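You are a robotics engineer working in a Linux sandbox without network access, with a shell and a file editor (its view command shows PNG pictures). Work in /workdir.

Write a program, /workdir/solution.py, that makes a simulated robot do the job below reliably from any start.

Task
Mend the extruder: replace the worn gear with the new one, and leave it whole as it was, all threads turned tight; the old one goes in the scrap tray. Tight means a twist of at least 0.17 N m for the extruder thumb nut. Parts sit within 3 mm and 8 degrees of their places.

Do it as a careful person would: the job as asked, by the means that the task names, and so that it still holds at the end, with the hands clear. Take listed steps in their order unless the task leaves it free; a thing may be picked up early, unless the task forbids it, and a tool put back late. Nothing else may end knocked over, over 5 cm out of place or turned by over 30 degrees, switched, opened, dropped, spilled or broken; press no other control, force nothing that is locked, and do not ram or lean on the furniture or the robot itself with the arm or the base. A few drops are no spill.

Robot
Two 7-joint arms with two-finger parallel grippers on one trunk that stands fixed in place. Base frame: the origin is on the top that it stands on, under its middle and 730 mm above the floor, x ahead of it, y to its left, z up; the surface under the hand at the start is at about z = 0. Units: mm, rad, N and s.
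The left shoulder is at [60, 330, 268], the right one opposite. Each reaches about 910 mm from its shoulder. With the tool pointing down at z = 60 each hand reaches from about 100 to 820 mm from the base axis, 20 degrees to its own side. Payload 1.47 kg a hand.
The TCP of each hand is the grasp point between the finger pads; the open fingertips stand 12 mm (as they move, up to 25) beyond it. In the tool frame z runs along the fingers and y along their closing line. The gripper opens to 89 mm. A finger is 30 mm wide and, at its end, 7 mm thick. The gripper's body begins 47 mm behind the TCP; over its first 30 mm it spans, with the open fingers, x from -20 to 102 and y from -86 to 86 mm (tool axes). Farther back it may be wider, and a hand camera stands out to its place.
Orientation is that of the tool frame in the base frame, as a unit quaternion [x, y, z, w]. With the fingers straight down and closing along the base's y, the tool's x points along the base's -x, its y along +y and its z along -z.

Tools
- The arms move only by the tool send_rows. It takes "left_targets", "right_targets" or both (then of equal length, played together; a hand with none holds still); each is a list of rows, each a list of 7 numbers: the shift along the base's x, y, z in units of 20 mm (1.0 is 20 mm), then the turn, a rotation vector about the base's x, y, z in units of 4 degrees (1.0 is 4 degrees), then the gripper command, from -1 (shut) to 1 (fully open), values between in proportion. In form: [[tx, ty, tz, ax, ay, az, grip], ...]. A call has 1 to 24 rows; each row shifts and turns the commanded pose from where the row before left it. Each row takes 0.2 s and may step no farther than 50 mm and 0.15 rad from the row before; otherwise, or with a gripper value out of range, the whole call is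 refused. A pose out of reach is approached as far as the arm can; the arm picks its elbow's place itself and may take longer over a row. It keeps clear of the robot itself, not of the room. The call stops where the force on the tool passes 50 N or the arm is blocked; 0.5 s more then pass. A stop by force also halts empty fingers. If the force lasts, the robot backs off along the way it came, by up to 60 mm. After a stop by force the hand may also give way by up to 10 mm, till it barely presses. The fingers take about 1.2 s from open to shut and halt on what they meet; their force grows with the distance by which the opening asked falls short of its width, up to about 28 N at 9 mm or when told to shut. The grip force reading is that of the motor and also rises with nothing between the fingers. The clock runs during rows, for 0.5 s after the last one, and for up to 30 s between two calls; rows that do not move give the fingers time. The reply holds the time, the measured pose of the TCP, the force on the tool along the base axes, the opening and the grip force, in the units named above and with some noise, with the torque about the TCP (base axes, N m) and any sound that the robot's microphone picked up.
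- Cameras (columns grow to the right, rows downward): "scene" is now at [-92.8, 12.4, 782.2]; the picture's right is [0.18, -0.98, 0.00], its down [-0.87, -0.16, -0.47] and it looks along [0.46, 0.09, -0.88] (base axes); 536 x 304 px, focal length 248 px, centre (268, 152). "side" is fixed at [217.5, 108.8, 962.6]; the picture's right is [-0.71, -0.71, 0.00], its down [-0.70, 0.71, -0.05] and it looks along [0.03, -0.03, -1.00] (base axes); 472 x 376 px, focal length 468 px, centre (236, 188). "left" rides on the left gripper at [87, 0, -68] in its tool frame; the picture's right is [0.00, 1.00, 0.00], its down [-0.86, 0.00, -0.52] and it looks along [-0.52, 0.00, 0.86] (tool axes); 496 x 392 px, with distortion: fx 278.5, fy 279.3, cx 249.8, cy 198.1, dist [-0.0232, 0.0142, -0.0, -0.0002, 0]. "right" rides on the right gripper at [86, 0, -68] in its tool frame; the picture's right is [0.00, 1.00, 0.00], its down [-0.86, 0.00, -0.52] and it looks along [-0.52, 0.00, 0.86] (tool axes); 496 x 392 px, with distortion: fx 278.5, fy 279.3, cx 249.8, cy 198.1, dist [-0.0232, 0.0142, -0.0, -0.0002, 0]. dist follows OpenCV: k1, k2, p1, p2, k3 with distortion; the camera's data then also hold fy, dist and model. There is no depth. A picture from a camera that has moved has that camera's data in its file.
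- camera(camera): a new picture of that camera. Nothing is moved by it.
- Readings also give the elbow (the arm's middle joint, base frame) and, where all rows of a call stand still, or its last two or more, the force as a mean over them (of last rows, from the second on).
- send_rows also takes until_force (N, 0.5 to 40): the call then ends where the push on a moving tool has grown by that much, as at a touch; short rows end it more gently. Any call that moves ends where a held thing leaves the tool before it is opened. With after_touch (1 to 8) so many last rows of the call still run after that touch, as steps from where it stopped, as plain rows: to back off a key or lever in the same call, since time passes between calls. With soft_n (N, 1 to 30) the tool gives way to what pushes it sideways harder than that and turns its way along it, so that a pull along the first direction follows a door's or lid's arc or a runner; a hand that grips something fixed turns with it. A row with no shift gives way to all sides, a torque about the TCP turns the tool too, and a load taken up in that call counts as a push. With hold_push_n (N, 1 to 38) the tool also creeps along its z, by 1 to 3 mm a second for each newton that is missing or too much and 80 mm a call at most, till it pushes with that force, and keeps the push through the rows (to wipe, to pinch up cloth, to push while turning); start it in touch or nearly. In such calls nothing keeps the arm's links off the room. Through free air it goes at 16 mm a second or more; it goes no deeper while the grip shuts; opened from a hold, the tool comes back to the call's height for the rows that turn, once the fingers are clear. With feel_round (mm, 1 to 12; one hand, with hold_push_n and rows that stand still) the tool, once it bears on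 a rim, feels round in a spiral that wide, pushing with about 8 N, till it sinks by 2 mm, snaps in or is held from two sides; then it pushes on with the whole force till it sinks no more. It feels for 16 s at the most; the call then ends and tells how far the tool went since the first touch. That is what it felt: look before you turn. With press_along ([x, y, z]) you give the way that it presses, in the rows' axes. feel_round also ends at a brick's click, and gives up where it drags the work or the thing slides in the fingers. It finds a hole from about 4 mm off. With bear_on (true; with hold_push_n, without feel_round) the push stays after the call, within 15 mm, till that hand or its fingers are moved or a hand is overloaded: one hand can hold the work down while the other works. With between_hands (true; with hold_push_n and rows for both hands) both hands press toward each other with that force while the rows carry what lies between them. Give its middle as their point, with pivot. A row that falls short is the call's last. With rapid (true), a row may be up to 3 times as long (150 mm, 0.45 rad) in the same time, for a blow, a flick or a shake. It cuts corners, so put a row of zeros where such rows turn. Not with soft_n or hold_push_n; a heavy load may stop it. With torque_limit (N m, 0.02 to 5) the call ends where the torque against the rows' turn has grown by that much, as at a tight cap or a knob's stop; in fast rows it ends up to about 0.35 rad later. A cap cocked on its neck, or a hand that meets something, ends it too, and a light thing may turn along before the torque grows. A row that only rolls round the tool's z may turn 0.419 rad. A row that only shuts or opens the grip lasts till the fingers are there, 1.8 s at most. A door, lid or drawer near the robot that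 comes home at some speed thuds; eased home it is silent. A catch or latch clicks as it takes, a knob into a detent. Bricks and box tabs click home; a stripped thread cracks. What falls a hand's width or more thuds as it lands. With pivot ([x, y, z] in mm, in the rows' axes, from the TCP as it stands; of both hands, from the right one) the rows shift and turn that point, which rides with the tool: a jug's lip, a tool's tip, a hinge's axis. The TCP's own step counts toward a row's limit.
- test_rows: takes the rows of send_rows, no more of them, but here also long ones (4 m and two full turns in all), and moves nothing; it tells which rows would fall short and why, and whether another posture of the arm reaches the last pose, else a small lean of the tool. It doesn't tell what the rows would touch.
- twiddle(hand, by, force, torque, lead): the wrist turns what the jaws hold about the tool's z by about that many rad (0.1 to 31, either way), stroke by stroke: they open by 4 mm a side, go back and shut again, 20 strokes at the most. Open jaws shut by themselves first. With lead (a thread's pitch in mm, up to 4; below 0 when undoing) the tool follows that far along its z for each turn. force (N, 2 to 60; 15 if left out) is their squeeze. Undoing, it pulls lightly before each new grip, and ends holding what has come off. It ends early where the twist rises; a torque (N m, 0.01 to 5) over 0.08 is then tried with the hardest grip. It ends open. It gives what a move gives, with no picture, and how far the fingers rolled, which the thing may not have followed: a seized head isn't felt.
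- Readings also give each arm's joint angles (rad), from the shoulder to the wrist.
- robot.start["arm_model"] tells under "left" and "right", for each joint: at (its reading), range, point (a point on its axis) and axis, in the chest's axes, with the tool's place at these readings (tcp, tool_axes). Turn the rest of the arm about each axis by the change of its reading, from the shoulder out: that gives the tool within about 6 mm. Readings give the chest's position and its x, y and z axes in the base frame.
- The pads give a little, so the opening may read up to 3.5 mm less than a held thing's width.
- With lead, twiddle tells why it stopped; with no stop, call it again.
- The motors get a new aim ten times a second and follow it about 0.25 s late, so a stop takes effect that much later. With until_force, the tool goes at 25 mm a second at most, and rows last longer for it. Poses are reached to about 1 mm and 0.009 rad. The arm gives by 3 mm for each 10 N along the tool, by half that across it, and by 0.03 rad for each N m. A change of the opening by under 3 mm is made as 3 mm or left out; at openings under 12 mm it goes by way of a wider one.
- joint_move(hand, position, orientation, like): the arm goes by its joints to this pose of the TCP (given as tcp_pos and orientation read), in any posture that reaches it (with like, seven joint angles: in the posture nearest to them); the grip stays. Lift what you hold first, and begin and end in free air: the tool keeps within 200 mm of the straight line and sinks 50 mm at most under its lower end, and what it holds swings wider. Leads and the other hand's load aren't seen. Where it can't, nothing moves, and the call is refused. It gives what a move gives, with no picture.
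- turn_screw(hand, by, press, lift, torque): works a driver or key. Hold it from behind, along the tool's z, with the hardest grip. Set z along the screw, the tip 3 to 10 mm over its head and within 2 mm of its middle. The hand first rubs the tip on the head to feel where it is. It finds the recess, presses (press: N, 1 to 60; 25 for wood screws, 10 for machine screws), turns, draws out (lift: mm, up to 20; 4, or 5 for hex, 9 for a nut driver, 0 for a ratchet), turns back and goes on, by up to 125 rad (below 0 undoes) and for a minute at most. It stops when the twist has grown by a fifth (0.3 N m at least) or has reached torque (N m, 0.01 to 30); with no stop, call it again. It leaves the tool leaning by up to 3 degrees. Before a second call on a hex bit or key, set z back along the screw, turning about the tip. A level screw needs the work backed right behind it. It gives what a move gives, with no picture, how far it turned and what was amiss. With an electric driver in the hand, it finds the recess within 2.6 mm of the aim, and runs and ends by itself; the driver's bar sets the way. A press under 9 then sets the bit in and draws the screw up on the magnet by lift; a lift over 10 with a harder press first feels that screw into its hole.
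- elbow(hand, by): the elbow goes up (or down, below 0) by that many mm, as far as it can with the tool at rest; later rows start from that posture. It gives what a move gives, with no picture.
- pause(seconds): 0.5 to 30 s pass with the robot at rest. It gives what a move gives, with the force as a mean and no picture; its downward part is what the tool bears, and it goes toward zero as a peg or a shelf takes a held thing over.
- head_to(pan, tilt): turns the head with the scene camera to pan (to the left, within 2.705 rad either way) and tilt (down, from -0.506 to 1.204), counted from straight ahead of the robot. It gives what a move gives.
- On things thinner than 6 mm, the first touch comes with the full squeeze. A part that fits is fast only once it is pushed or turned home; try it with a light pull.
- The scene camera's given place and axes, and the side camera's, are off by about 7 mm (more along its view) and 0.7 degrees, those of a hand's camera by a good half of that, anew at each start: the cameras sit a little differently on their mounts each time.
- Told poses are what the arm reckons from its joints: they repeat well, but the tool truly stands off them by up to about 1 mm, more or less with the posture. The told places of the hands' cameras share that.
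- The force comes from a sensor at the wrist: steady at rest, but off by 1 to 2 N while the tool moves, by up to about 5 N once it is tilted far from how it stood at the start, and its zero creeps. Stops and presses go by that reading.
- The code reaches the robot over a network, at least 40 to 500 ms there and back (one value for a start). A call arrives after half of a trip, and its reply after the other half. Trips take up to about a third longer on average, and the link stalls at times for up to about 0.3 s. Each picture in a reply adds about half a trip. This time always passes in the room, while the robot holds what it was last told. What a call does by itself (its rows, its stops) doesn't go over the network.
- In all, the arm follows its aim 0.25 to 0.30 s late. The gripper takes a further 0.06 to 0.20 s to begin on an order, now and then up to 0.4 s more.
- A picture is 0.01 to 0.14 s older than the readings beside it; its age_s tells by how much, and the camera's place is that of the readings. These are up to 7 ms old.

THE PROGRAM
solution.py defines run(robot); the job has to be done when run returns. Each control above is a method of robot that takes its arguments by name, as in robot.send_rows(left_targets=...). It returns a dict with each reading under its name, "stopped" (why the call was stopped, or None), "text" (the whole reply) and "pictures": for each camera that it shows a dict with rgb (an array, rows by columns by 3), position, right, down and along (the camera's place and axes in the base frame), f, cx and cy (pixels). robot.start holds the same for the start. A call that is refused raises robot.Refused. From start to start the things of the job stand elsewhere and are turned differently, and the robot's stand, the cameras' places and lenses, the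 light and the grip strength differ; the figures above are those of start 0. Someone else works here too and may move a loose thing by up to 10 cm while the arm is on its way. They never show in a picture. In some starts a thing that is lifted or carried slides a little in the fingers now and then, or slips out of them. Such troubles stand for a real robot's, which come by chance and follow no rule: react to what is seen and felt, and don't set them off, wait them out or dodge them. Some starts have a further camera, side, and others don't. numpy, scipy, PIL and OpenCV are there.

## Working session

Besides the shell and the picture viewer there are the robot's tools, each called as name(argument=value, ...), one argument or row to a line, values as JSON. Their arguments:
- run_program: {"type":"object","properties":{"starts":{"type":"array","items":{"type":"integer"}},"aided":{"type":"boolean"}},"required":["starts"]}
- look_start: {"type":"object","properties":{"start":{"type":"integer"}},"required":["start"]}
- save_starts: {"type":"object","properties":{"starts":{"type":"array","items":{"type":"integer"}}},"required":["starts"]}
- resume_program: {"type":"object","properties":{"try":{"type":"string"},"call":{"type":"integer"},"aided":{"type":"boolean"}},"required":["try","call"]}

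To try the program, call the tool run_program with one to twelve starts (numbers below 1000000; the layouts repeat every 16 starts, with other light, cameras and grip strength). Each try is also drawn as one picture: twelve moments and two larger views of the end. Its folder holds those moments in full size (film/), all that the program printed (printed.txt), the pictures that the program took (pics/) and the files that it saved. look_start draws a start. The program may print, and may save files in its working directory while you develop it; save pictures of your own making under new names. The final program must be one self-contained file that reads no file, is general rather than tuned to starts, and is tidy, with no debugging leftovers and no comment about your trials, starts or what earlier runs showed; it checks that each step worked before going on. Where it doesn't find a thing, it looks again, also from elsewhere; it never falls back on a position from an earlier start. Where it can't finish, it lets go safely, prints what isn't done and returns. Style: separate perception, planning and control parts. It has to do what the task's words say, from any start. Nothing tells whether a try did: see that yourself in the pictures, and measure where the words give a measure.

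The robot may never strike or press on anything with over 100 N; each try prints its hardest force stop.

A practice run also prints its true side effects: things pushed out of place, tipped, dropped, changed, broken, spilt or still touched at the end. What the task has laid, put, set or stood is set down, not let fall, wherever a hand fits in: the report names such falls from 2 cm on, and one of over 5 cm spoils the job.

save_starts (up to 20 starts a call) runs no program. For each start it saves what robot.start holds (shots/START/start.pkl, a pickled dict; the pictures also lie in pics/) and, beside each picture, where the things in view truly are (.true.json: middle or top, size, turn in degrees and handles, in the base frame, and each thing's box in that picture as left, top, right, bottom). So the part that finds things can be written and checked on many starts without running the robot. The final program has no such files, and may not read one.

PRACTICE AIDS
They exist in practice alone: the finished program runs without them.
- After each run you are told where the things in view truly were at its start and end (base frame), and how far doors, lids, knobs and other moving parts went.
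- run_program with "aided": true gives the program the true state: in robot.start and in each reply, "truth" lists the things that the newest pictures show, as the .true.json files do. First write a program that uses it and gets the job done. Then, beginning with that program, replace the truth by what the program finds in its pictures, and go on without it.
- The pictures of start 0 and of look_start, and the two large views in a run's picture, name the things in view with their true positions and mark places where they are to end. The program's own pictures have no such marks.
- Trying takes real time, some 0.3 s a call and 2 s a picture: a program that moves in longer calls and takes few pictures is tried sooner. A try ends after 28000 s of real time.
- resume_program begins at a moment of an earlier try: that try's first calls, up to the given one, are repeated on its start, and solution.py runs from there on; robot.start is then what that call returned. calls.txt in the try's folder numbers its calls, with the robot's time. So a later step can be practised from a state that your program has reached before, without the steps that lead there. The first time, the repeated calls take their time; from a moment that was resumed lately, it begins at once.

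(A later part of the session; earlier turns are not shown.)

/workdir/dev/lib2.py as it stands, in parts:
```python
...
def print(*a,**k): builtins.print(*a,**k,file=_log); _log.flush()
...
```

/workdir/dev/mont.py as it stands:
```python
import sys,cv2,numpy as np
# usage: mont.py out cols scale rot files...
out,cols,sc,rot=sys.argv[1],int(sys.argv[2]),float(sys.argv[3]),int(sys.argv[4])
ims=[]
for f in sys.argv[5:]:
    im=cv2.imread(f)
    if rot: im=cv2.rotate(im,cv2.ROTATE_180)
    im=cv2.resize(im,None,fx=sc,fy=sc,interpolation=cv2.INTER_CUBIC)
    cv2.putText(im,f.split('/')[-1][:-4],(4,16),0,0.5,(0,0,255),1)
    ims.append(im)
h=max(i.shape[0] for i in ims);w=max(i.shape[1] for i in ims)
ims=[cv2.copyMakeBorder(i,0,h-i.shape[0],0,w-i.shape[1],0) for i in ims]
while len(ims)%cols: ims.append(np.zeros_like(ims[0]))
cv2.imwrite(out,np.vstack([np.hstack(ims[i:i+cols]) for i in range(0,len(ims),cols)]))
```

```bash
cd /workdir; ls; ls runs; cat dev/lib2.py; cat dev/e3.py
```

```text
dev
m.png
m0.png
m1.png
m2.png
pics
runs
shots
solution.py
start0
002_start0
003_start0
004_start0
005_start0
006_start0
007_start12
007_start14
007_start15
007_start6
008_start0
008_start12
008_start14
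009_start1
009_start11
009_start13
009_start14
009_start2
009_start3
009_start4
009_start5
009_start6
009_start7
009_start8
009_start9
import numpy as np, cv2, pickle, builtins
from scipy.spatial.transform import Rotation as Rot
_log=open('log.txt','w')
def print(*a,**k): builtins.print(*a,**k,file=_log); _log.flush()
np.set_printoptions(suppress=True, precision=2, linewidth=200)
DOWN = Rot.from_quat([0, 1, 0, 0])
SHOTS=[]
class H:
    def __init__(s, robot, hand):
        s.r, s.h = robot, hand
        s.take(robot.start); s.p=s.pos.copy(); s.yaw=s.myaw(-s.q[6]*57.3-115 if hand=='right' else s.q[6]*57.3-157)
        s.w = s.width if s.gf<3 else 0
    def myaw(s, near):
        x=s.rot.apply([-1,0,0]); y=np.degrees(np.arctan2(x[1],x[0])); return near+(y-near+180)%360-180
    def take(s, o):
        s.o=o; h=s.h
        s.pos=np.array(o[h+'_tcp_pos'],float); s.rot=Rot.from_quat(o[h+'_orientation']); s.width=o[h+'_width']; s.gf=o[h+'_grip_force']
        s.F=np.array(o[h+'_wrist_force']); s.T=np.array(o[h+'_ft_torque']); s.q=o[h+'_joint angles']; return o
    def row(s,d=(0,0,0),a=0.): return [d[0]/20,d[1]/20,d[2]/20,0,0,a/4,float(np.clip(s.w/44.5-1,-1,1))]
    def send(s, rows, **kw):
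        rows=[list(map(float,r)) for r in rows]; A=np.array(rows); d=A[:,:3].sum(0)*20; a=A[:,5].sum()*4
        o=s.take(s.r.send_rows(**{s.h+'_targets':rows},**kw))
        if o['stopped']:
            n=np.linalg.norm(d)
            if n>0: s.p=s.p+d/n*np.dot(s.pos-s.p,d/n)
            s.yaw=s.myaw(s.yaw+a/2) if a else s.yaw
        else: s.p=s.p+d; s.yaw+=a
        if 'out of reach' in o['text']: print('SHORT',s.extra()); s.p=s.pos.copy(); s.yaw=s.myaw(s.yaw-a/2)
        return o
    def line(s,p=None,yaw=None,step=45.,frm=None):
        p0,y0=frm or (s.p,s.yaw)
        d=np.zeros(3) if p is None else np.array(p,float)-p0; a=0. if yaw is None else yaw-y0
        n=int(max(1,np.ceil(np.linalg.norm(d)/step),np.ceil(abs(a)/8.4)))
        return [s.row(d/n,a/n)]*n
    def go(s,p=None,yaw=None,step=45.,w=None,hold=0,**kw):
        if w is not None: s.w=w
        rows=s.line(p,yaw,step)+[s.row()]*hold
        while rows:
            o=s.send(rows[:24],**kw); rows=rows[24:]
            if o['stopped']: break
        return o
    def z(s,z,**kw): return s.go([s.p[0],s.p[1],z],**kw)
    def rollrows(s,a,dz=0.,rate=23.9):
        n=int(max(1,np.ceil(abs(a)/rate))); return [s.row((0,0,dz/n),a/n)]*n
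    def roll(s,a,dz=0.,rate=23.9,**kw): return s.send(s.rollrows(a,dz,rate),**kw)
    def over(s,xy,yaw,z=150,w=None):
        if w is not None: s.w=w
        rows=[]; p,y=s.p.copy(),s.yaw
        if p[2]<z-1: q=np.array([p[0],p[1],z]); rows+=s.line(q); p=q
        q=np.array([xy[0],xy[1],z]); n=int(max(1,np.ceil(np.linalg.norm(q-p)/45)))
        a=float(np.clip(yaw-y,-8.4*n,8.4*n)); rows+=s.line(q,y+a,frm=(p,y))
        if abs(yaw-y-a)>0.01: rows+=s.rollrows(yaw-y-a)
        while rows: s.send(rows[:24]); rows=rows[24:]
    def look(s,tag=''):
        o=s.r.camera(camera=s.h); s.seen=o.get('truth')
        SHOTS.append(dict(tag=tag,pos=s.pos,quat=s.rot.as_quat(),width=s.width,q=s.q,pic=o['pictures'][s.h],truth=o.get('truth')))
        return o
    def extra(s):
        skip=('time','left_','right_','chest','head pan','left joints','right joints','truth')
        return ' | '.join(l for l in s.o['text'].split('\n') if not l.startswith(skip)).replace("the commanded pose now lies on the row's line, as far along as the tool got",'').replace('the force on the tool changed by as much as was asked','touch').replace(' (right hand)','')[:260]
    def show(s,tag='',*names):
        t=''
        for th in s.o.get('truth') or []:
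            if any(n in th['name'] for n in names): t+=' <%s %s %s t%s>'%(th['name'].split()[-1],[int(v) for v in th['centre']],int(th['yaw']),th['tilt'])
        print(tag,'t',s.o['time'],s.pos,'e',(s.pos-s.p).round(1),'y%.0f'%s.yaw,'q7 %.2f'%s.q[6],'F',s.F,'T',s.T,'w',s.width,s.extra(),t)
    def find(s,name,near=None):
        T=[t for t in (s.seen or []) if name in t['name']]
        if near is not None: T.sort(key=lambda t:np.linalg.norm(np.array(t['centre'][:2])-near[:2]))
        return np.array(T[0]['centre']),T[0]['yaw']
def finish():
    pickle.dump(SHOTS,open('shots.pkl','wb'))
import re
def tool(yaw,az=0,t=0):
    a=np.radians(az); return Rot.from_rotvec(np.radians(t)*np.array([-np.sin(a),np.cos(a),0]))*Rot.from_euler('z',yaw,degrees=True)*DOWN
def test(robot,A,way):
    p,r=A.pos,A.rot; rows=[]
    for q,s in way:
        rows.append([float(v) for v in list((np.array(q)-p)/20)+list(np.degrees((s*r.inv()).as_rotvec())/4)+[-1 if A.h=='left' else -0.15]]); p,r=np.array(q),s
    o=robot.test_rows(**{A.h+'_targets':rows}); return o['text'].replace('\n',' | ')[:230]
def run(robot):
    try: job(robot)
    finally: finish()
def job(robot):
    L,R=H(robot,'left'),H(robot,'right')
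    R.seen=robot.start['truth']; c,psi=R.find('motor'); g,_=R.find('new gear')
    near=c[0]<200
    R.over([330,60],-90,z=200,w=38)
    for p,yaw in (([470,400,330],-90),([300,650,330],-90),([20,730,330],-45)) if near else (([20,730,330],-45),):
        L.go(p,yaw); print('left',L.q,L.o['left_elbow'])
        if near:
            R.take(L.o)
            for z in (125,160,200):
                print(z,test(robot,R,[([300,60,z],tool(-54)),([145,208,z],tool(-54))]))
    R.over(c,psi,z=170); R.look('ext'); c,psi=R.find('motor'); R.over(c,psi); R.look('ext'); R.z(118)
    u=np.array([np.cos(np.radians(psi)),np.sin(np.radians(psi)),0]); v=np.array([-u[1],u[0],0])
    for k in (0,1):
        if k:
            R.z(150); a=-180 if R.q[6]<-0.2 else 180; R.roll(a); R.look('ext'); R.z(118); print('turned',R.q)
        L.take(R.o)
        for dl,t,ro,(a,b) in ((0,15,0,(-56,0)),(0,28,0,(-56,0)),(-45,28,0,(-54,38)),(0,50,90,(-55,0)),(0,50,-90,(-55,0)),(-45,50,90,(-52,36)),(-45,50,-90,(-52,36)),(-90,50,90,(-40,40))):
            az=psi+180+dl; r=tool(az-180+ro,az,t); tip=np.array([c[0],c[1],12])+a*u+b*v; zt=r.apply([0,0,1]); tcp=tip-25*zt
            out=np.array([np.cos(np.radians(az)),np.sin(np.radians(az)),0])
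            print('hold',k,dl,t,ro,test(robot,L,[([330,480,250],tool(-90)),(tcp+60*out+[0,0,80],r),(tcp+[0,0,15],r),(tcp,r)]))
    R.z(150)
    for k in range(4):
        R.over(g,-90,z=150,w=34); R.look('gear'); g,_=R.find('new gear'); R.go([g[0],g[1],g[2]+60]); R.look('gear'); R.z(g[2]+26,until_force=5); R.look('gear'); R.go(w=0); R.show('grip','new'); R.look('held gear')
        if R.width<10: R.go(w=34); continue
        R.z(150); R.show('up','new'); R.over([380,120],-90); R.show('far','new'); R.look('held gear'); R.over([380,40+30*k],-90); R.z(45); R.show('low','new')
        R.z(30,step=3,until_force=2); R.go(w=34); R.z(70); R.look('gear'); R.show('end','new'); g,_=R.find('new gear')
```

```bash
cd /workdir; for s in 6 11 14; do echo == $s; grep -E '^(left|125|160|200)' runs/009_start$s/log.txt | cut -c1-200 | head -40; done; nproc; free -g
```

```text
== 6
left [-0.253, -0.209, 0.073, 1.969, 0.019, 1.382, 1.388] [51.9, 323.9, 566.0]
125 right hand would fall short: row 2 (row 2: the arm would meet the other arm; short by 43.0 mm and 0.0 rad; no clear posture reaches the last pose from here)
160 right hand would fall short: row 2 (row 2: the arm would meet the other arm; short by 80.0 mm and 0.0 rad; no clear posture reaches the last pose from here)
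200 right hand would fall short: row 2 (row 2: the arm would meet the other arm; short by 82.0 mm and 0.0 rad; no clear posture reaches the last pose from here)
left [-0.496, -0.29, -0.367, 2.025, -0.103, 1.389, 0.74] [18.8, 329.1, 563.1]
125 right hand would fall short: row 2 (row 2: the arm would meet the other arm; short by 60.0 mm and 0.0 rad; no clear posture reaches the last pose from here)
160 right hand would fall short: row 2 (row 2: the arm would meet the other arm; short by 95.0 mm and 0.0 rad; no clear posture reaches the last pose from here)
200 right hand would fall short: row 2 (row 2: the arm would meet the other arm; short by 98.0 mm and 0.0 rad; no clear posture reaches the last pose from here)
left [-0.85, -0.358, -0.684, 2.019, -0.223, 1.405, 0.89] [-7.0, 304.1, 557.1]
125 right hand would fall short: row 2 (row 2: the arm would meet the other arm; short by 60.0 mm and 0.0 rad; no clear posture reaches the last pose from here)
160 right hand would fall short: row 2 (row 2: the arm would meet the other arm; short by 95.0 mm and 0.0 rad; no clear posture reaches the last pose from here)
200 right hand would fall short: row 2 (row 2: the arm would meet the other arm; short by 103.0 mm and 0.0 rad; no clear posture reaches the last pose from here)
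== 11
left [0.307, -0.241, -0.417, 1.979, -0.096, 1.382, 1.491] [44.0, 356.9, 564.0]
125 right hand would fall short: row 2 (row 2: the arm would meet the other arm; short by 24.0 mm and 0.0 rad; no clear posture reaches the last pose from here; it does with the tool turned by [0.087,
160 right hand would fall short: row 2 (row 2: the arm would meet the other arm; short by 40.0 mm and 0.0 rad; no clear posture reaches the last pose from here; it does with the tool turned by [0.087,
200 right hand would fall short: row 2 (row 2: the arm would meet the other arm; short by 40.0 mm and 0.0 rad; no clear posture reaches the last pose from here; it does with the tool turned by [0.087,
left [0.098, -0.442, -0.831, 2.016, -0.319, 1.442, 0.93] [-29.1, 378.1, 548.0]
125 right hand would fall short: row 2 (row 2: the arm would meet the other arm; short by 23.0 mm and 0.0 rad; no clear posture reaches the last pose from here; it does with the tool turned by [0.087,
160 right hand would fall short: row 2 (row 2: the arm would meet the other arm; short by 50.0 mm and 0.0 rad; no clear posture reaches the last pose from here; it does with the tool turned by [0.087,
200 right hand would fall short: row 2 (row 2: the arm would meet the other arm; short by 50.0 mm and 0.0 rad; no clear posture reaches the last pose from here; it does with the tool turned by [0.087,
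left [-0.321, -0.635, -0.998, 1.988, -0.52, 1.541, 1.161] [-97.0, 323.8, 521.0]
125 right hand would fall short: row 2 (row 2: the arm would meet the other arm; short by 51.0 mm and 0.0 rad; no clear posture reaches the last pose from here)
160 right hand would fall short: row 2 (row 2: the arm would meet the other arm; short by 86.0 mm and 0.0 rad; no clear posture reaches the last pose from here)
200 right hand would fall short: row 2 (row 2: the arm would meet the other arm; short by 83.0 mm and 0.0 rad; no clear posture reaches the last pose from here)
== 14
left [-0.578, -0.229, 0.361, 1.972, 0.08, 1.389, 1.326] [54.1, 304.0, 565.1]
125 right hand would fall short: row 2 (row 2: the arm would meet the other arm; short by 63.0 mm and 0.0 rad; no clear posture reaches the last pose from here)
160 right hand would fall short: row 2 (row 2: the arm would meet the other arm; short by 98.0 mm and 0.0 rad; no clear posture reaches the last pose from here)
200 right hand would fall short: row 2 (row 2: the arm would meet the other arm; short by 100.0 mm and 0.0 rad; no clear posture reaches the last pose from here)
left [-0.794, -0.269, -0.113, 2.025, -0.031, 1.384, 0.672] [35.8, 314.3, 564.0]
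125 right hand would fall short: row 2 (row 2: the arm would meet the other arm; short by 60.0 mm and 0.0 rad; no clear posture reaches the last pose from here)
160 right hand would fall short: row 2 (row 2: the arm would meet the other arm; short by 96.0 mm and 0.0 rad; no clear posture reaches the last pose from here)
200 right hand would fall short: row 2 (row 2: the arm would meet the other arm; short by 102.0 mm and 0.0 rad; no clear posture reaches the last pose from here)
left [-1.159, -0.288, -0.436, 2.012, -0.126, 1.398, 0.799] [24.9, 303.8, 562.0]
125 right hand would fall short: row 2 (row 2: the arm would meet the other arm; short by 28.0 mm and 0.0 rad; no clear posture reaches the last pose from here; it does with the tool turned by [0.524,
160 right hand would fall short: row 2 (row 2: the arm would meet the other arm; short by 80.0 mm and 0.0 rad; no clear posture reaches the last pose from here; it does with the tool turned by [0.524,
200 right hand would fall short: row 2 (row 2: the arm would meet the other arm; short by 91.0 mm and 0.0 rad; no clear posture reaches the last pose from here)
2
               total        used        free      shared  buff/cache   available
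Mem:               3           0           3           0           0           3
Swap:              0           0           0
```

```bash
cd /workdir; for s in 6 11 14 1; do echo == $s; grep -E '^(hold|turned|SHORT)' runs/009_start$s/log.txt | sed -e 's/left hand would fall short://' -e 's/no clear posture reaches the last pose from here/NOPOST/' -e 's/the arm would meet/MEET/' | cut -c1-130 | head -20; done
```

```text
== 6
hold 0 0 15 0  row 2, 3, 4 (row 2: MEET the robot's body; short by 116.0 mm and 0.105 rad; NOPOST; it does with the tool turned by
hold 0 0 28 0  row 2, 3, 4 (row 2: MEET the robot's body; short by 161.0 mm and 0.227 rad; another posture of the arm reaches the 
hold 0 -45 28 0 every row is in reach
hold 0 0 50 90  row 2, 3, 4 (row 2: MEET the robot's body; short by 165.0 mm and 0.82 rad; NOPOST; it does with the tool turned by
hold 0 0 50 -90  row 2, 3, 4 (row 2: MEET the robot's body; short by 187.0 mm and 0.698 rad; NOPOST; it does with the tool turned 
hold 0 -45 50 90 every row is in reach
hold 0 -45 50 -90 every row is in reach
hold 0 -90 50 90 every row is in reach
turned [0.44, -0.138, 0.899, 2.484, 0.161, 0.747, 2.489]
hold 1 0 15 0  row 2, 3, 4 (row 2: MEET the robot's body; short by 116.0 mm and 0.105 rad; another posture of the arm reaches the 
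hold 1 0 28 0  row 2, 3, 4 (row 2: MEET the robot's body; short by 161.0 mm and 0.227 rad; another posture of the arm reaches the 
hold 1 -45 28 0 every row is in reach
hold 1 0 50 90  row 2, 3, 4 (row 2: MEET the robot's body; short by 165.0 mm and 0.82 rad; NOPOST; it does with the tool turned by
hold 1 0 50 -90  row 2, 3, 4 (row 2: MEET the robot's body; short by 187.0 mm and 0.698 rad; NOPOST; it does with the tool turned 
hold 1 -45 50 90 every row is in reach
hold 1 -45 50 -90 every row is in reach
hold 1 -90 50 90 every row is in reach
== 11
hold 0 0 15 0  row 2, 3, 4 (row 2: MEET the robot's body; short by 200.0 mm and 0.436 rad; NOPOST; it does with the tool turned by
hold 0 0 28 0  row 2, 3, 4 (row 2: MEET the robot's body; short by 231.0 mm and 0.559 rad; NOPOST; it does with the tool turned by
hold 0 -45 28 0  row 2, 3, 4 (row 2: MEET the robot's body; short by 123.0 mm and 0.175 rad; NOPOST; it does with the tool turned 
hold 0 0 50 90  row 2, 3, 4 (row 2: MEET the robot's body; short by 219.0 mm and 1.309 rad; another posture of the arm reaches the
hold 0 0 50 -90  row 2, 3, 4 (row 2: joint 2, 4 at its end (1 is at the shoulder); short by 240.0 mm and 0.611 rad; another postur
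hold 0 -45 50 90  row 2, 3, 4 (row 2: MEET the robot's body; short by 107.0 mm and 0.593 rad; NOPOST; it does with the tool turned
hold 0 -45 50 -90  row 2, 3, 4 (row 2: MEET the robot's body; short by 114.0 mm and 0.559 rad; NOPOST; it does with the tool turne
hold 0 -90 50 90 every row is in reach
turned [0.801, 0.051, 0.51, 2.332, -0.031, 0.766, 1.993]
hold 1 0 15 0  row 2, 3, 4 (row 2: MEET the robot's body; short by 200.0 mm and 0.436 rad; another posture of the arm reaches the 
hold 1 0 28 0  row 2, 3, 4 (row 2: MEET the robot's body; short by 231.0 mm and 0.559 rad; NOPOST; it does with the tool turned by
hold 1 -45 28 0  row 2, 3, 4 (row 2: MEET the robot's body; short by 123.0 mm and 0.175 rad; NOPOST; it does with the tool turned 
hold 1 0 50 90  row 2, 3, 4 (row 2: MEET the robot's body; short by 219.0 mm and 1.309 rad; another posture of the arm reaches the
hold 1 0 50 -90  row 2, 3, 4 (row 2: joint 2, 4 at its end (1 is at the shoulder); short by 240.0 mm and 0.611 rad; another postur
hold 1 -45 50 90  row 2, 3, 4 (row 2: MEET the robot's body; short by 107.0 mm and 0.593 rad; NOPOST; it does with the tool turned
hold 1 -45 50 -90  row 2, 3, 4 (row 2: MEET the robot's body; short by 114.0 mm and 0.559 rad; NOPOST; it does with the tool turne
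hold 1 -90 50 90 every row is in reach
== 14
hold 0 0 15 0  row 4 (row 4: MEET the other arm; short by 7.0 mm and 0.0 rad; NOPOST; it does with the tool turned by [-0.192, -0.
hold 0 0 28 0 every row is in reach
hold 0 -45 28 0 every row is in reach
hold 0 0 50 90 every row is in reach
hold 0 0 50 -90 every row is in reach
hold 0 -45 50 90 every row is in reach
hold 0 -45 50 -90  row 2, 3, 4 (row 2: MEET the other arm; short by 154.0 mm and 1.292 rad; another posture of the arm reaches the
hold 0 -90 50 90 every row is in reach
turned [0.391, 0.354, 0.965, 2.108, -0.382, 0.86, -2.276]
hold 1 0 15 0 every row is in reach
hold 1 0 28 0 every row is in reach
hold 1 -45 28 0 every row is in reach
hold 1 0 50 90 every row is in reach
hold 1 0 50 -90 every row is in reach
hold 1 -45 50 90 every row is in reach
hold 1 -45 50 -90  row 2, 3, 4 (row 2: MEET the other arm; short by 154.0 mm and 1.292 rad; another posture of the arm reaches the
hold 1 -90 50 90 every row is in reach
== 1
hold 0 0 15 0  row 4 (row 4: MEET the other arm; short by 7.0 mm and 0.0 rad; NOPOST; it does with the tool turned by [0.0, -0.244
hold 0 0 28 0 every row is in reach
hold 0 -45 28 0 every row is in reach
hold 0 0 50 90 every row is in reach
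hold 0 0 50 -90 every row is in reach
hold 0 -45 50 90 every row is in reach
hold 0 -45 50 -90 every row is in reach
hold 0 -90 50 90 every row is in reach
turned [1.208, 0.26, -0.087, 2.051, 0.03, 0.834, 2.674]
hold 1 0 15 0 every row is in reach
hold 1 0 28 0 every row is in reach
hold 1 -45 28 0 every row is in reach
hold 1 0 50 90 every row is in reach
hold 1 0 50 -90 every row is in reach
hold 1 -45 50 90 every row is in reach
hold 1 -45 50 -90 every row is in reach
hold 1 -90 50 90 every row is in reach
```

```bash
cd /workdir; python3 - <<'E'
import json,glob
for s in range(16):
    seen={}
    for f in glob.glob(f'shots/{s}/pics/*.true.json'):
        d=json.load(open(f))
        T=d if isinstance(d,list) else d.get('things',d)
        for t in T: seen[t['name']]=t
    def g(n):
        for k,t in seen.items():
            if n in k: return '%s(%d,%d,%d y%d t%d)'%(n,*t['centre'],t['yaw'],t['tilt'])
        return n+' -'
    print(s,*[g(n) for n in ('motor','new gear','scrap','spares','fixings','leaflet')], len(glob.glob(f'shots/{s}/pics/*.png')))
print(list(seen.keys()))
E
```

```text
Traceback (most recent call last):
  File "<stdin>", line 12, in <module>
  File "<stdin>", line 10, in g
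KeyError: 'centre'
```

```bash
cd /workdir; ls shots/0/pics; python3 - <<'E'
import json,glob
d=json.load(open('shots/0/pics/000_scene.true.json'))
print(type(d)); 
T=d if isinstance(d,list) else d.get('things',d)
for t in T: print(t)
E
```

```text
000_left.json
000_left.png
000_left.true.json
000_right.json
000_right.png
000_right.true.json
000_scene.json
000_scene.png
000_scene.true.json
000_side.json
000_side.png
000_side.true.json
<class 'dict'>
{'name': 'extruder motor', 'centre': [279.0, 127.0, 50.0], 'size': [130.0, 100.0, 99.0], 'yaw': -90.0, 'tilt': 0, 'foot_top_z': [0.0, 99.0], 'box': [228, 139, 271, 176]}
{'name': 'new gear', 'centre': [335.0, -52.0, 19.0], 'size': [18.0, 18.0, 20.0], 'yaw': 71.0, 'tilt': 0, 'foot_top_z': [9.0, 29.0], 'box': [301, 148, 307, 155]}
{'name': 'extruder cover', 'centre': [279.0, 127.0, 84.0], 'size': [92.0, 34.0, 8.0], 'yaw': -90.0, 'tilt': 0, 'foot_top_z': [80.0, 88.0], 'box': [234, 142, 264, 156]}
{'name': 'extruder thumb nut', 'centre': [279.0, 163.0, 94.0], 'size': [25.0, 25.0, 13.0], 'yaw': -90.0, 'tilt': 0, 'foot_top_z': [88.0, 101.0], 'box': [234, 141, 242, 149]}
{'name': 'extruder thumb nut', 'centre': [279.0, 91.0, 94.0], 'size': [25.0, 25.0, 13.0], 'yaw': -90.0, 'tilt': 0, 'foot_top_z': [88.0, 101.0], 'box': [256, 144, 264, 152]}
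{'name': 'shaft spinner', 'centre': [279.0, 127.0, 98.0], 'size': [25.0, 25.0, 15.0], 'yaw': -90.0, 'tilt': 0, 'foot_top_z': [90.0, 105.0], 'box': [245, 142, 253, 151]}
{'name': 'scrap', 'top': [402.0, -144.0, 13.0], 'size': [94.0, 74.0], 'yaw': -68.0}
{'name': 'fixings kit board', 'centre': [298.0, 378.0, 10.0], 'size': [200.0, 170.0, 19.0], 'yaw': -90.0, 'tilt': 0, 'foot_top_z': [0.0, 19.0], 'box': [161, 120, 216, 170]}
{'name': 'scrap tray', 'centre': [402.0, -144.0, 20.0], 'size': [100.0, 80.0, 22.0], 'yaw': -68.0, 'tilt': 0, 'foot_top_z': [9.0, 31.0], 'box': [314, 126, 348, 152]}
{'name': 'spares kit board', 'centre': [318.0, -123.0, 9.0], 'size': [220.0, 170.0, 17.0], 'yaw': -90.0, 'tilt': 0, 'foot_top_z': [0.0, 17.0], 'box': [289, 135, 355, 189]}
{'name': 'extruder leaflet', 'centre': [579.0, 127.0, 133.0], 'size': [420.0, 193.0, 265.0], 'yaw': -90.0, 'tilt': 0, 'foot_top_z': [0.0, 265.0], 'box': [206, 19, 325, 121]}
{'name': 'orange cloth', 'centre': [299.0, 609.0, 13.0], 'corners': [[213.0, 515.0, 1.0], [399.0, 520.0, 1.0], [372.0, 700.0, 8.0], [205.0, 715.0, 1.0]], 'top_z': 43.0, 'own_corners': [[205.0, 715.0, 1.0], [213.0, 515.0, 1.0], [399.0, 520.0, 1.0], [372.0, 700.0, 8.0]], 'lies_open': 0.4, 'box': [143, 111, 156, 126]}
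{'name': 'teal t-shirt', 'centre': [317.0, -378.0, 42.0], 'corners': [[231.0, -479.0, 47.0], [401.0, -481.0, 2.0], [398.0, -299.0, 38.0], [213.0, -311.0, 13.0]], 'top_z': 125.0, 'own_corners': [[222.0, -388.0, 2.0], [338.0, -365.0, 1.0], [222.0, -452.0, 10.0], [240.0, -314.0, 3.0]], 'lies_open': 0.11, 'neck': [401.0, -430.0, 10.0], 'box': [369, 130, 442, 203]}
{'name': 'red parts tray', 'centre': [827.0, 502.0, 143.0], 'size': [80.0, 56.0, 26.0], 'yaw': -135.0, 'tilt': 0, 'foot_top_z': [130.0, 156.0], 'box': [176, 3, 197, 23]}
```

```bash
cd /workdir; python3 - <<'E'
import json,glob
for s in range(16):
    seen={}
    for f in glob.glob(f'shots/{s}/pics/*.true.json'):
        d=json.load(open(f))
        T=d if isinstance(d,list) else d.get('things',d)
        for t in T: seen[t['name']]=t
    def g(n):
        for k,t in seen.items():
            if n in k: return '%s(%d,%d,%d y%d t%d)'%(n[:5],*t['centre'],t['yaw'],t['tilt'])
        return n+' -'
    print(s,*[g(n) for n in ('motor','new gear','scrap tray','spares','fixings','leaflet')], len(glob.glob(f'shots/{s}/pics/*.png')))
E
python3 dev/mont.py m.png 4 0.9 0 $(for s in $(seq 0 15); do echo shots/$s/pics/000_scene.png; done)
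```

```text
0 motor(279,127,50 y-90 t0) new g(335,-52,19 y71 t0) scrap(402,-144,20 y-68 t0) spare(318,-123,9 y-90 t0) fixin(298,378,10 y-90 t0) leafl(579,127,133 y-90 t0) 4
1 motor(279,127,50 y-90 t0) new g(401,-57,19 y178 t0) scrap(310,-119,20 y-26 t0) spare(318,-123,9 y-90 t0) fixin(298,378,10 y-90 t0) leafl(579,127,133 y-90 t0) 4
2 motor(279,127,50 y-90 t0) new g(342,3,8 y-2 t90) scrap(307,-117,20 y-165 t0) spare(318,-123,9 y-90 t0) fixin(298,378,10 y-90 t0) leafl(579,127,133 y-90 t0) 4
3 motor(279,142,50 y-85 t0) new g(393,-148,19 y-163 t0) scrap(302,-105,20 y7 t0) spare(326,-119,9 y-94 t0) fixin(300,377,10 y-59 t0) leafl(578,170,133 y-85 t0) 4
4 motor(281,137,50 y-89 t0) new g(372,-1,10 y25 t0) scrap(264,-81,20 y48 t0) spare(318,-123,9 y-90 t0) fixin(298,378,10 y-90 t0) leafl(581,140,133 y-89 t0) 4
5 motor(279,127,50 y-90 t0) new g(228,11,8 y-166 t90) scrap(396,-113,20 y-39 t0) spare(318,-123,9 y-90 t0) fixin(288,362,10 y-62 t0) leafl(579,127,133 y-90 t0) 4
6 motor(151,51,50 y-73 t0) new g(244,-21,19 y26 t0) scrap(313,-82,20 y-48 t0) spare(318,-123,9 y-90 t0) fixin(315,355,10 y-91 t0) leafl(607,123,133 y-108 t0) 4
7 motor(279,127,50 y-90 t0) new g(253,4,8 y-175 t90) scrap(384,-104,20 y116 t0) spare(318,-123,9 y-90 t0) fixin(298,378,10 y-90 t0) leafl(579,127,133 y-90 t0) 4
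8 motor(279,127,50 y-90 t0) new g(311,-34,19 y35 t0) scrap(323,-163,20 y-90 t0) spare(318,-123,9 y-90 t0) fixin(298,378,10 y-90 t0) leafl(579,127,133 y-90 t0) 4
9 motor(279,127,50 y-90 t0) new g(311,-40,19 y-47 t0) scrap(295,-117,20 y-47 t0) spare(318,-123,9 y-90 t0) fixin(298,378,10 y-90 t0) leafl(579,127,133 y-90 t0) 4
10 motor(279,127,50 y-90 t0) new g(388,-57,19 y-54 t0) scrap(266,-78,20 y58 t0) spare(318,-123,9 y-90 t0) fixin(298,378,10 y-90 t0) leafl(579,127,133 y-90 t0) 4
11 motor(172,90,50 y-38 t0) new g(431,-110,10 y-52 t0) scrap(265,-74,20 y159 t0) spare(318,-123,9 y-90 t0) fixin(312,333,10 y-98 t0) leafl(607,110,133 y-93 t0) 4
12 motor(279,127,50 y-90 t0) new g(203,1,10 y116 t0) scrap(422,-125,17 y101 t8) spare(318,-123,9 y-90 t0) fixin(298,378,10 y-90 t0) leafl(579,127,133 y-90 t0) 4
13 motor(279,127,50 y-90 t0) new g(337,4,10 y-24 t0) scrap(397,-146,20 y101 t0) spare(318,-123,9 y-90 t0) fixin(298,378,10 y-90 t0) leafl(579,127,133 y-90 t0) 4
14 motor(188,143,50 y-139 t0) new g(200,-38,10 y-44 t0) scrap(342,-109,20 y57 t0) spare(318,-123,9 y-90 t0) fixin(298,378,10 y-90 t0) leafl(598,145,133 y-74 t0) 4
15 motor(157,77,50 y-47 t0) new g(401,-71,19 y75 t0) scrap(337,-142,20 y38 t0) spare(318,-123,9 y-90 t0) fixin(286,262,10 y-92 t0) leafl(625,88,133 y-90 t0) 4
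```

View /workdir/m.png

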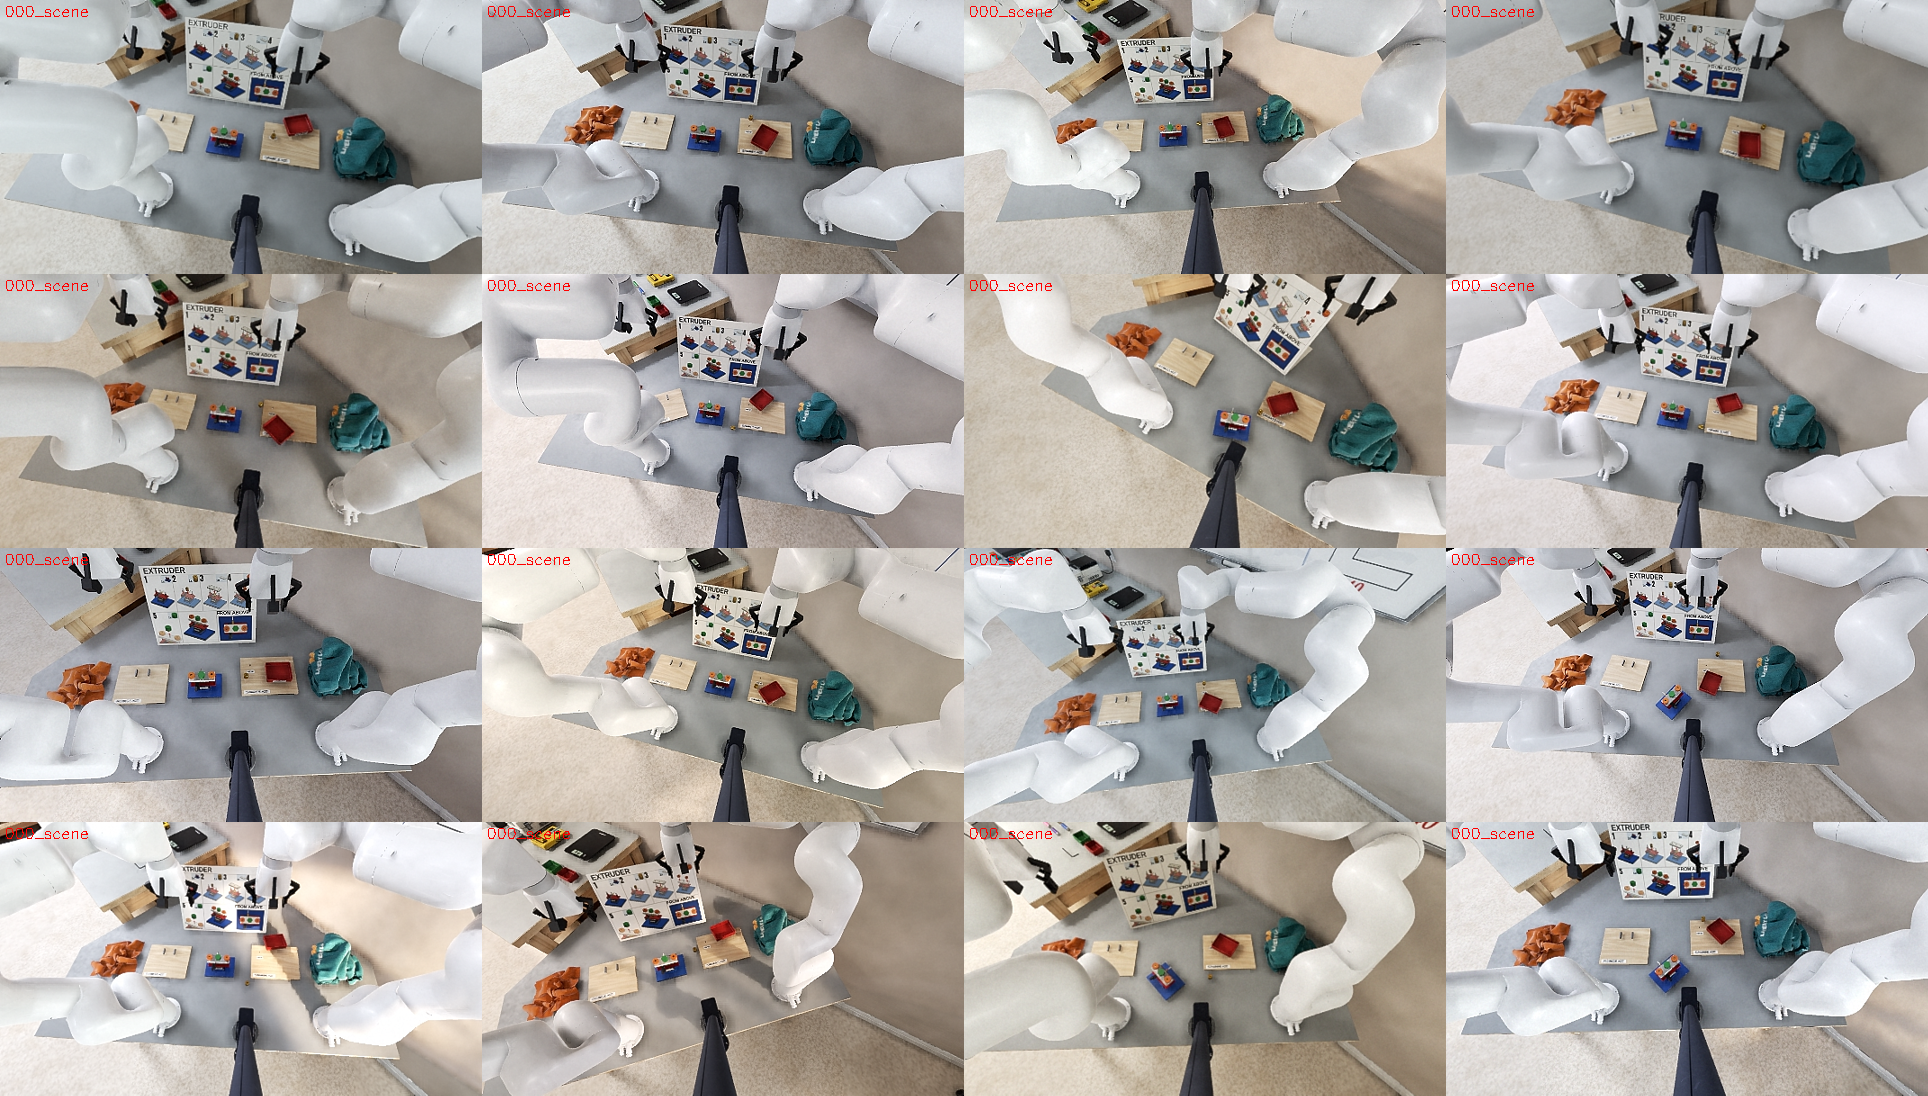

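```bash
cd /workdir; cat dev/sm.py; python3 dev/sm.py runs/008_start0 | tr '\n' ';' | cut -c1-2500; echo; python3 dev/sm.py runs/009_start2 | tr '\n' ';'| cut -c1-1500; cat dev/e2.py
```

```text
import sys,cv2,numpy as np,pickle
# usage: sm.py run cols scale crop(x0,y0,x1,y1 or -) idx...
S=pickle.load(open(sys.argv[1]+'/shots.pkl','rb'))
if len(sys.argv)==2:
    print('; '.join('%d %s'%(i,s['tag']) for i,s in enumerate(S))); sys.exit()
cols,sc=int(sys.argv[2]),float(sys.argv[3]); ims=[]
for i in sys.argv[5:]:
    s=S[int(i)]; im=cv2.rotate(s['pic']['rgb'][...,::-1].copy(),cv2.ROTATE_180)
    if sys.argv[4]!='-':
        x0,y0,x1,y1=map(int,sys.argv[4].split(',')); im=im[y0:y1,x0:x1]
    im=cv2.resize(im,None,fx=sc,fy=sc,interpolation=cv2.INTER_CUBIC)
    cv2.putText(im,'%s %s z%.0f'%(i,s['tag'],s['pos'][2]),(4,im.shape[0]-6),0,0.5,(0,0,255),1); ims.append(im)
while len(ims)%cols: ims.append(np.zeros_like(ims[0]))
cv2.imwrite('m.png',np.vstack([np.hstack(ims[i:i+cols]) for i in range(0,len(ims),cols)]))
0 ext; 1 ext; 2 held spinner; 3 parked; 4 ext; 5 held nut; 6 parked; 7 ext; 8 held nut; 9 parked; 10 ext; 11 grip cover; 12 held cover; 13 parked; 14 open; 15 open; 16 held worn; 17 tray; 18 parked; 19 gear; 20 gear; 21 held gear; 22 gear touch; 23 gear on; 24 parked; 25 held cover; 26 cover touch; 27 cover on; 28 parked; 29 nut over stud; 30 nut on; 31 parked; 32 nut over stud; 33 nut on; 34 parked; 35 held spinner; 36 done;

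0 ext; 1 ext; 2 ext; 3 gear; 4 gear; 5 gear; 6 held gear; 7 held gear; 8 gear; 9 gear; 10 gear; 11 gear; 12 held gear; 13 held gear; 14 gear; 15 gear; 16 gear; 17 gear; 18 held gear; 19 held gear; 20 gear; 21 gear; 22 gear; 23 gear; 24 held gear;
def setdown(R,xy,z,w,yaw=-90):
    R.over(xy,yaw); R.z(z+6); R.z(z-5,step=2,until_force=2); R.show('down'); R.go(w=w); R.z(z+35); R.look('parked')
def pull(R,name):
    for i in range(8):
        R.z(R.p[2]+(3 if i==0 else 1.0)); R.show('pull',name)
        if 'pop' in R.extra() or (i>0 and R.F[2]>-1.5): break
def unscrew(R,xy):
    R.over(xy,R.yaw,z=140,w=36); R.roll(np.degrees(R.q[6]-2.5)); R.z(117.5); R.show('at nut')
    for k in range(9):
        R.w=0
        if k==0:
            R.send([R.row()]+R.rollrows(30,0.08,5)); R.show('loosen','motor'); R.roll(270,0.75)
        else: R.send([R.row()]+R.rollrows(300,0.83))
        R.show('un%d'%k,'motor','nut')
        if k>=5:
            R.z(R.p[2]+3,step=1.5,until_force=4); R.show('try')
            if not R.o['stopped']: break
        R.w=34; R.send([R.row()]+R.rollrows(-300))
    R.z(150); R.look('held nut')
def screw(R,xy):
    R.over(xy,R.yaw,z=140); R.roll(np.degrees(R.q[6]+2.5)); R.look('nut over stud'); R.z(131); R.z(118,step=1,until_force=3); R.show('touch','nut','motor')
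    R.z(R.p[2]-1.2); R.show('press','nut')
    for k in range(9):
        R.w=0
        if k<5: R.send([R.row()]+R.rollrows(-300,-0.83),torque_limit=0.1)
        else:
            R.send([R.row()]); 
            for j in range(2):
                R.send(R.rollrows(-150,-0.41,8),torque_limit=0.2)
                if R.o['stopped']: break
        R.show('on%d'%k,'motor','nut')
        if R.o['stopped']: break
        R.w=34; R.send([R.row()]+R.rollrows(300))
    for j in range(6):
        R.roll(-1); R.show('tighten','motor')
        if abs(R.T[2])>0.22: break
    R.go(w=38); R.z(150); R.look('nut on')
def run(robot):
    try: job(robot)
    finally: finish()
def job(robot):
    L,R=H(robot,'left'),H(robot,'right')
    L.go([300,650,330],-45); print(L.q,L.o['left_elbow'])
    R.seen=robot.start['truth']; c,psi=R.find('motor')
    R.over(c,psi,z=200,w=38); R.look('ext'); c,psi=R.find('motor')
    R.over(c,psi); R.look('ext'); R.z(118); R.go(w=0); pull(R,'spinner'); R.z(150); R.look('held spinner')
    setdown(R,[400,40],28,38)
    ax=np.array([np.cos(np.radians(psi)),np.sin(np.radians(psi)),0])
    for sgn,y in ((1,85),(-1,130)):
        R.over(c,psi); R.look('ext'); n,_=R.find('nut',c+sgn*36*ax); unscrew(R,n); setdown(R,[400,y],29.5,38)
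    R.over(c,psi,w=48); R.look('ext'); c,psi=R.find('cover'); R.over(c,psi); R.z(106.5); R.go(w=0); R.show('cover'); R.look('grip cover')
    R.z(116,step=3,until_force=8); R.show('lift','cover'); R.z(150); R.look('held cover'); setdown(R,[400,210],26.5,48)
    R.over(c,psi,w=30); R.look('open'); c,psi=R.find('motor'); R.over(c,psi); R.z(110); R.look('open'); R.z(94,step=4,until_force=4); R.show('at gear'); R.go(w=0); R.show('gear')
    pull(R,'worn'); R.z(150,step=10); R.show('off','worn','motor'); R.look('held worn')
    R.seen=robot.start['truth']; t,ty=R.find('scrap tray'); g,_=R.find('new gear')
    R.over(t,-90); R.look('tray'); t,ty=R.find('scrap tray'); setdown(R,t,49,28)
    R.over(g,-90,z=100,w=32); R.look('gear'); g,_=R.find('new gear'); R.over(g,-90,z=100); R.z(g[2]+50); R.look('gear'); R.z(g[2]+26); R.go(w=0); R.show('new gear')
    R.over(c,psi); R.look('held gear'); c,psi=R.find('motor'); R.over(c,psi); R.z(140); R.show('above','new','motor'); R.z(85,step=2.5,until_force=4); R.show('touch','new','motor'); R.look('gear touch')
    if R.pos[2]>125:
        R.send([R.row()]*3,hold_push_n=8,feel_round=4); R.p=R.pos.copy(); R.show('feel','new','motor')
    for i in range(3):
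        R.z(85,step=2.5,until_force=10); R.show('push','new','motor')
    R.go(w=30); R.z(150); R.look('gear on')
    R.over([400,210],-90,w=48); R.look('parked'); p,py=R.find('cover'); R.over(p,py); R.z(26.5); R.go(w=0); R.show('cover')
    R.over(c,psi); R.look('held cover'); c,psi=R.find('motor'); R.over(c,psi); R.z(130); R.z(100,step=2,until_force=4); R.show('touch','cover','motor'); R.look('cover touch')
    if R.pos[2]>110:
        R.send([R.row()]*3,hold_push_n=8,feel_round=4); R.p=R.pos.copy(); R.show('feel','cover','motor')
    R.z(100,step=2,until_force=8); R.show('push','cover','motor'); R.go(w=48); R.z(150); R.look('cover on')
    for sgn,y in ((1,85),(-1,130)):
        c,psi=R.find('motor'); ax=np.array([np.cos(np.radians(psi)),np.sin(np.radians(psi)),0])
        R.over([400,y],-90,w=38); R.z(65); R.look('parked'); p,_=R.find('nut',np.array([400,y])); R.go([p[0],p[1],29.5]); R.go(w=0); R.show('nut')
        screw(R,c+sgn*36*ax)
    c,psi=R.find('motor')
    R.over([400,40],-90,w=38); R.z(65); R.look('parked'); p,_=R.find('spinner'); R.go([p[0],p[1],28]); R.go(w=0); R.show('spinner')
    R.over(c,psi); R.look('held spinner'); R.z(132); R.z(110,step=1.5,until_force=4); R.show('touch','spinner','motor')
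    for i in range(3):
        R.z(105,step=1.5,until_force=10+8*i); R.show('push','spinner','motor')
    R.go(w=38); R.z(200); R.look('done')
```

```bash
cd /workdir; python3 dev/sm.py runs/008_start0 4 0.98 - 0 1 2 3 4 5 10 12 13 14 15 16 17 19 20 21
```

```text
(no output)
```

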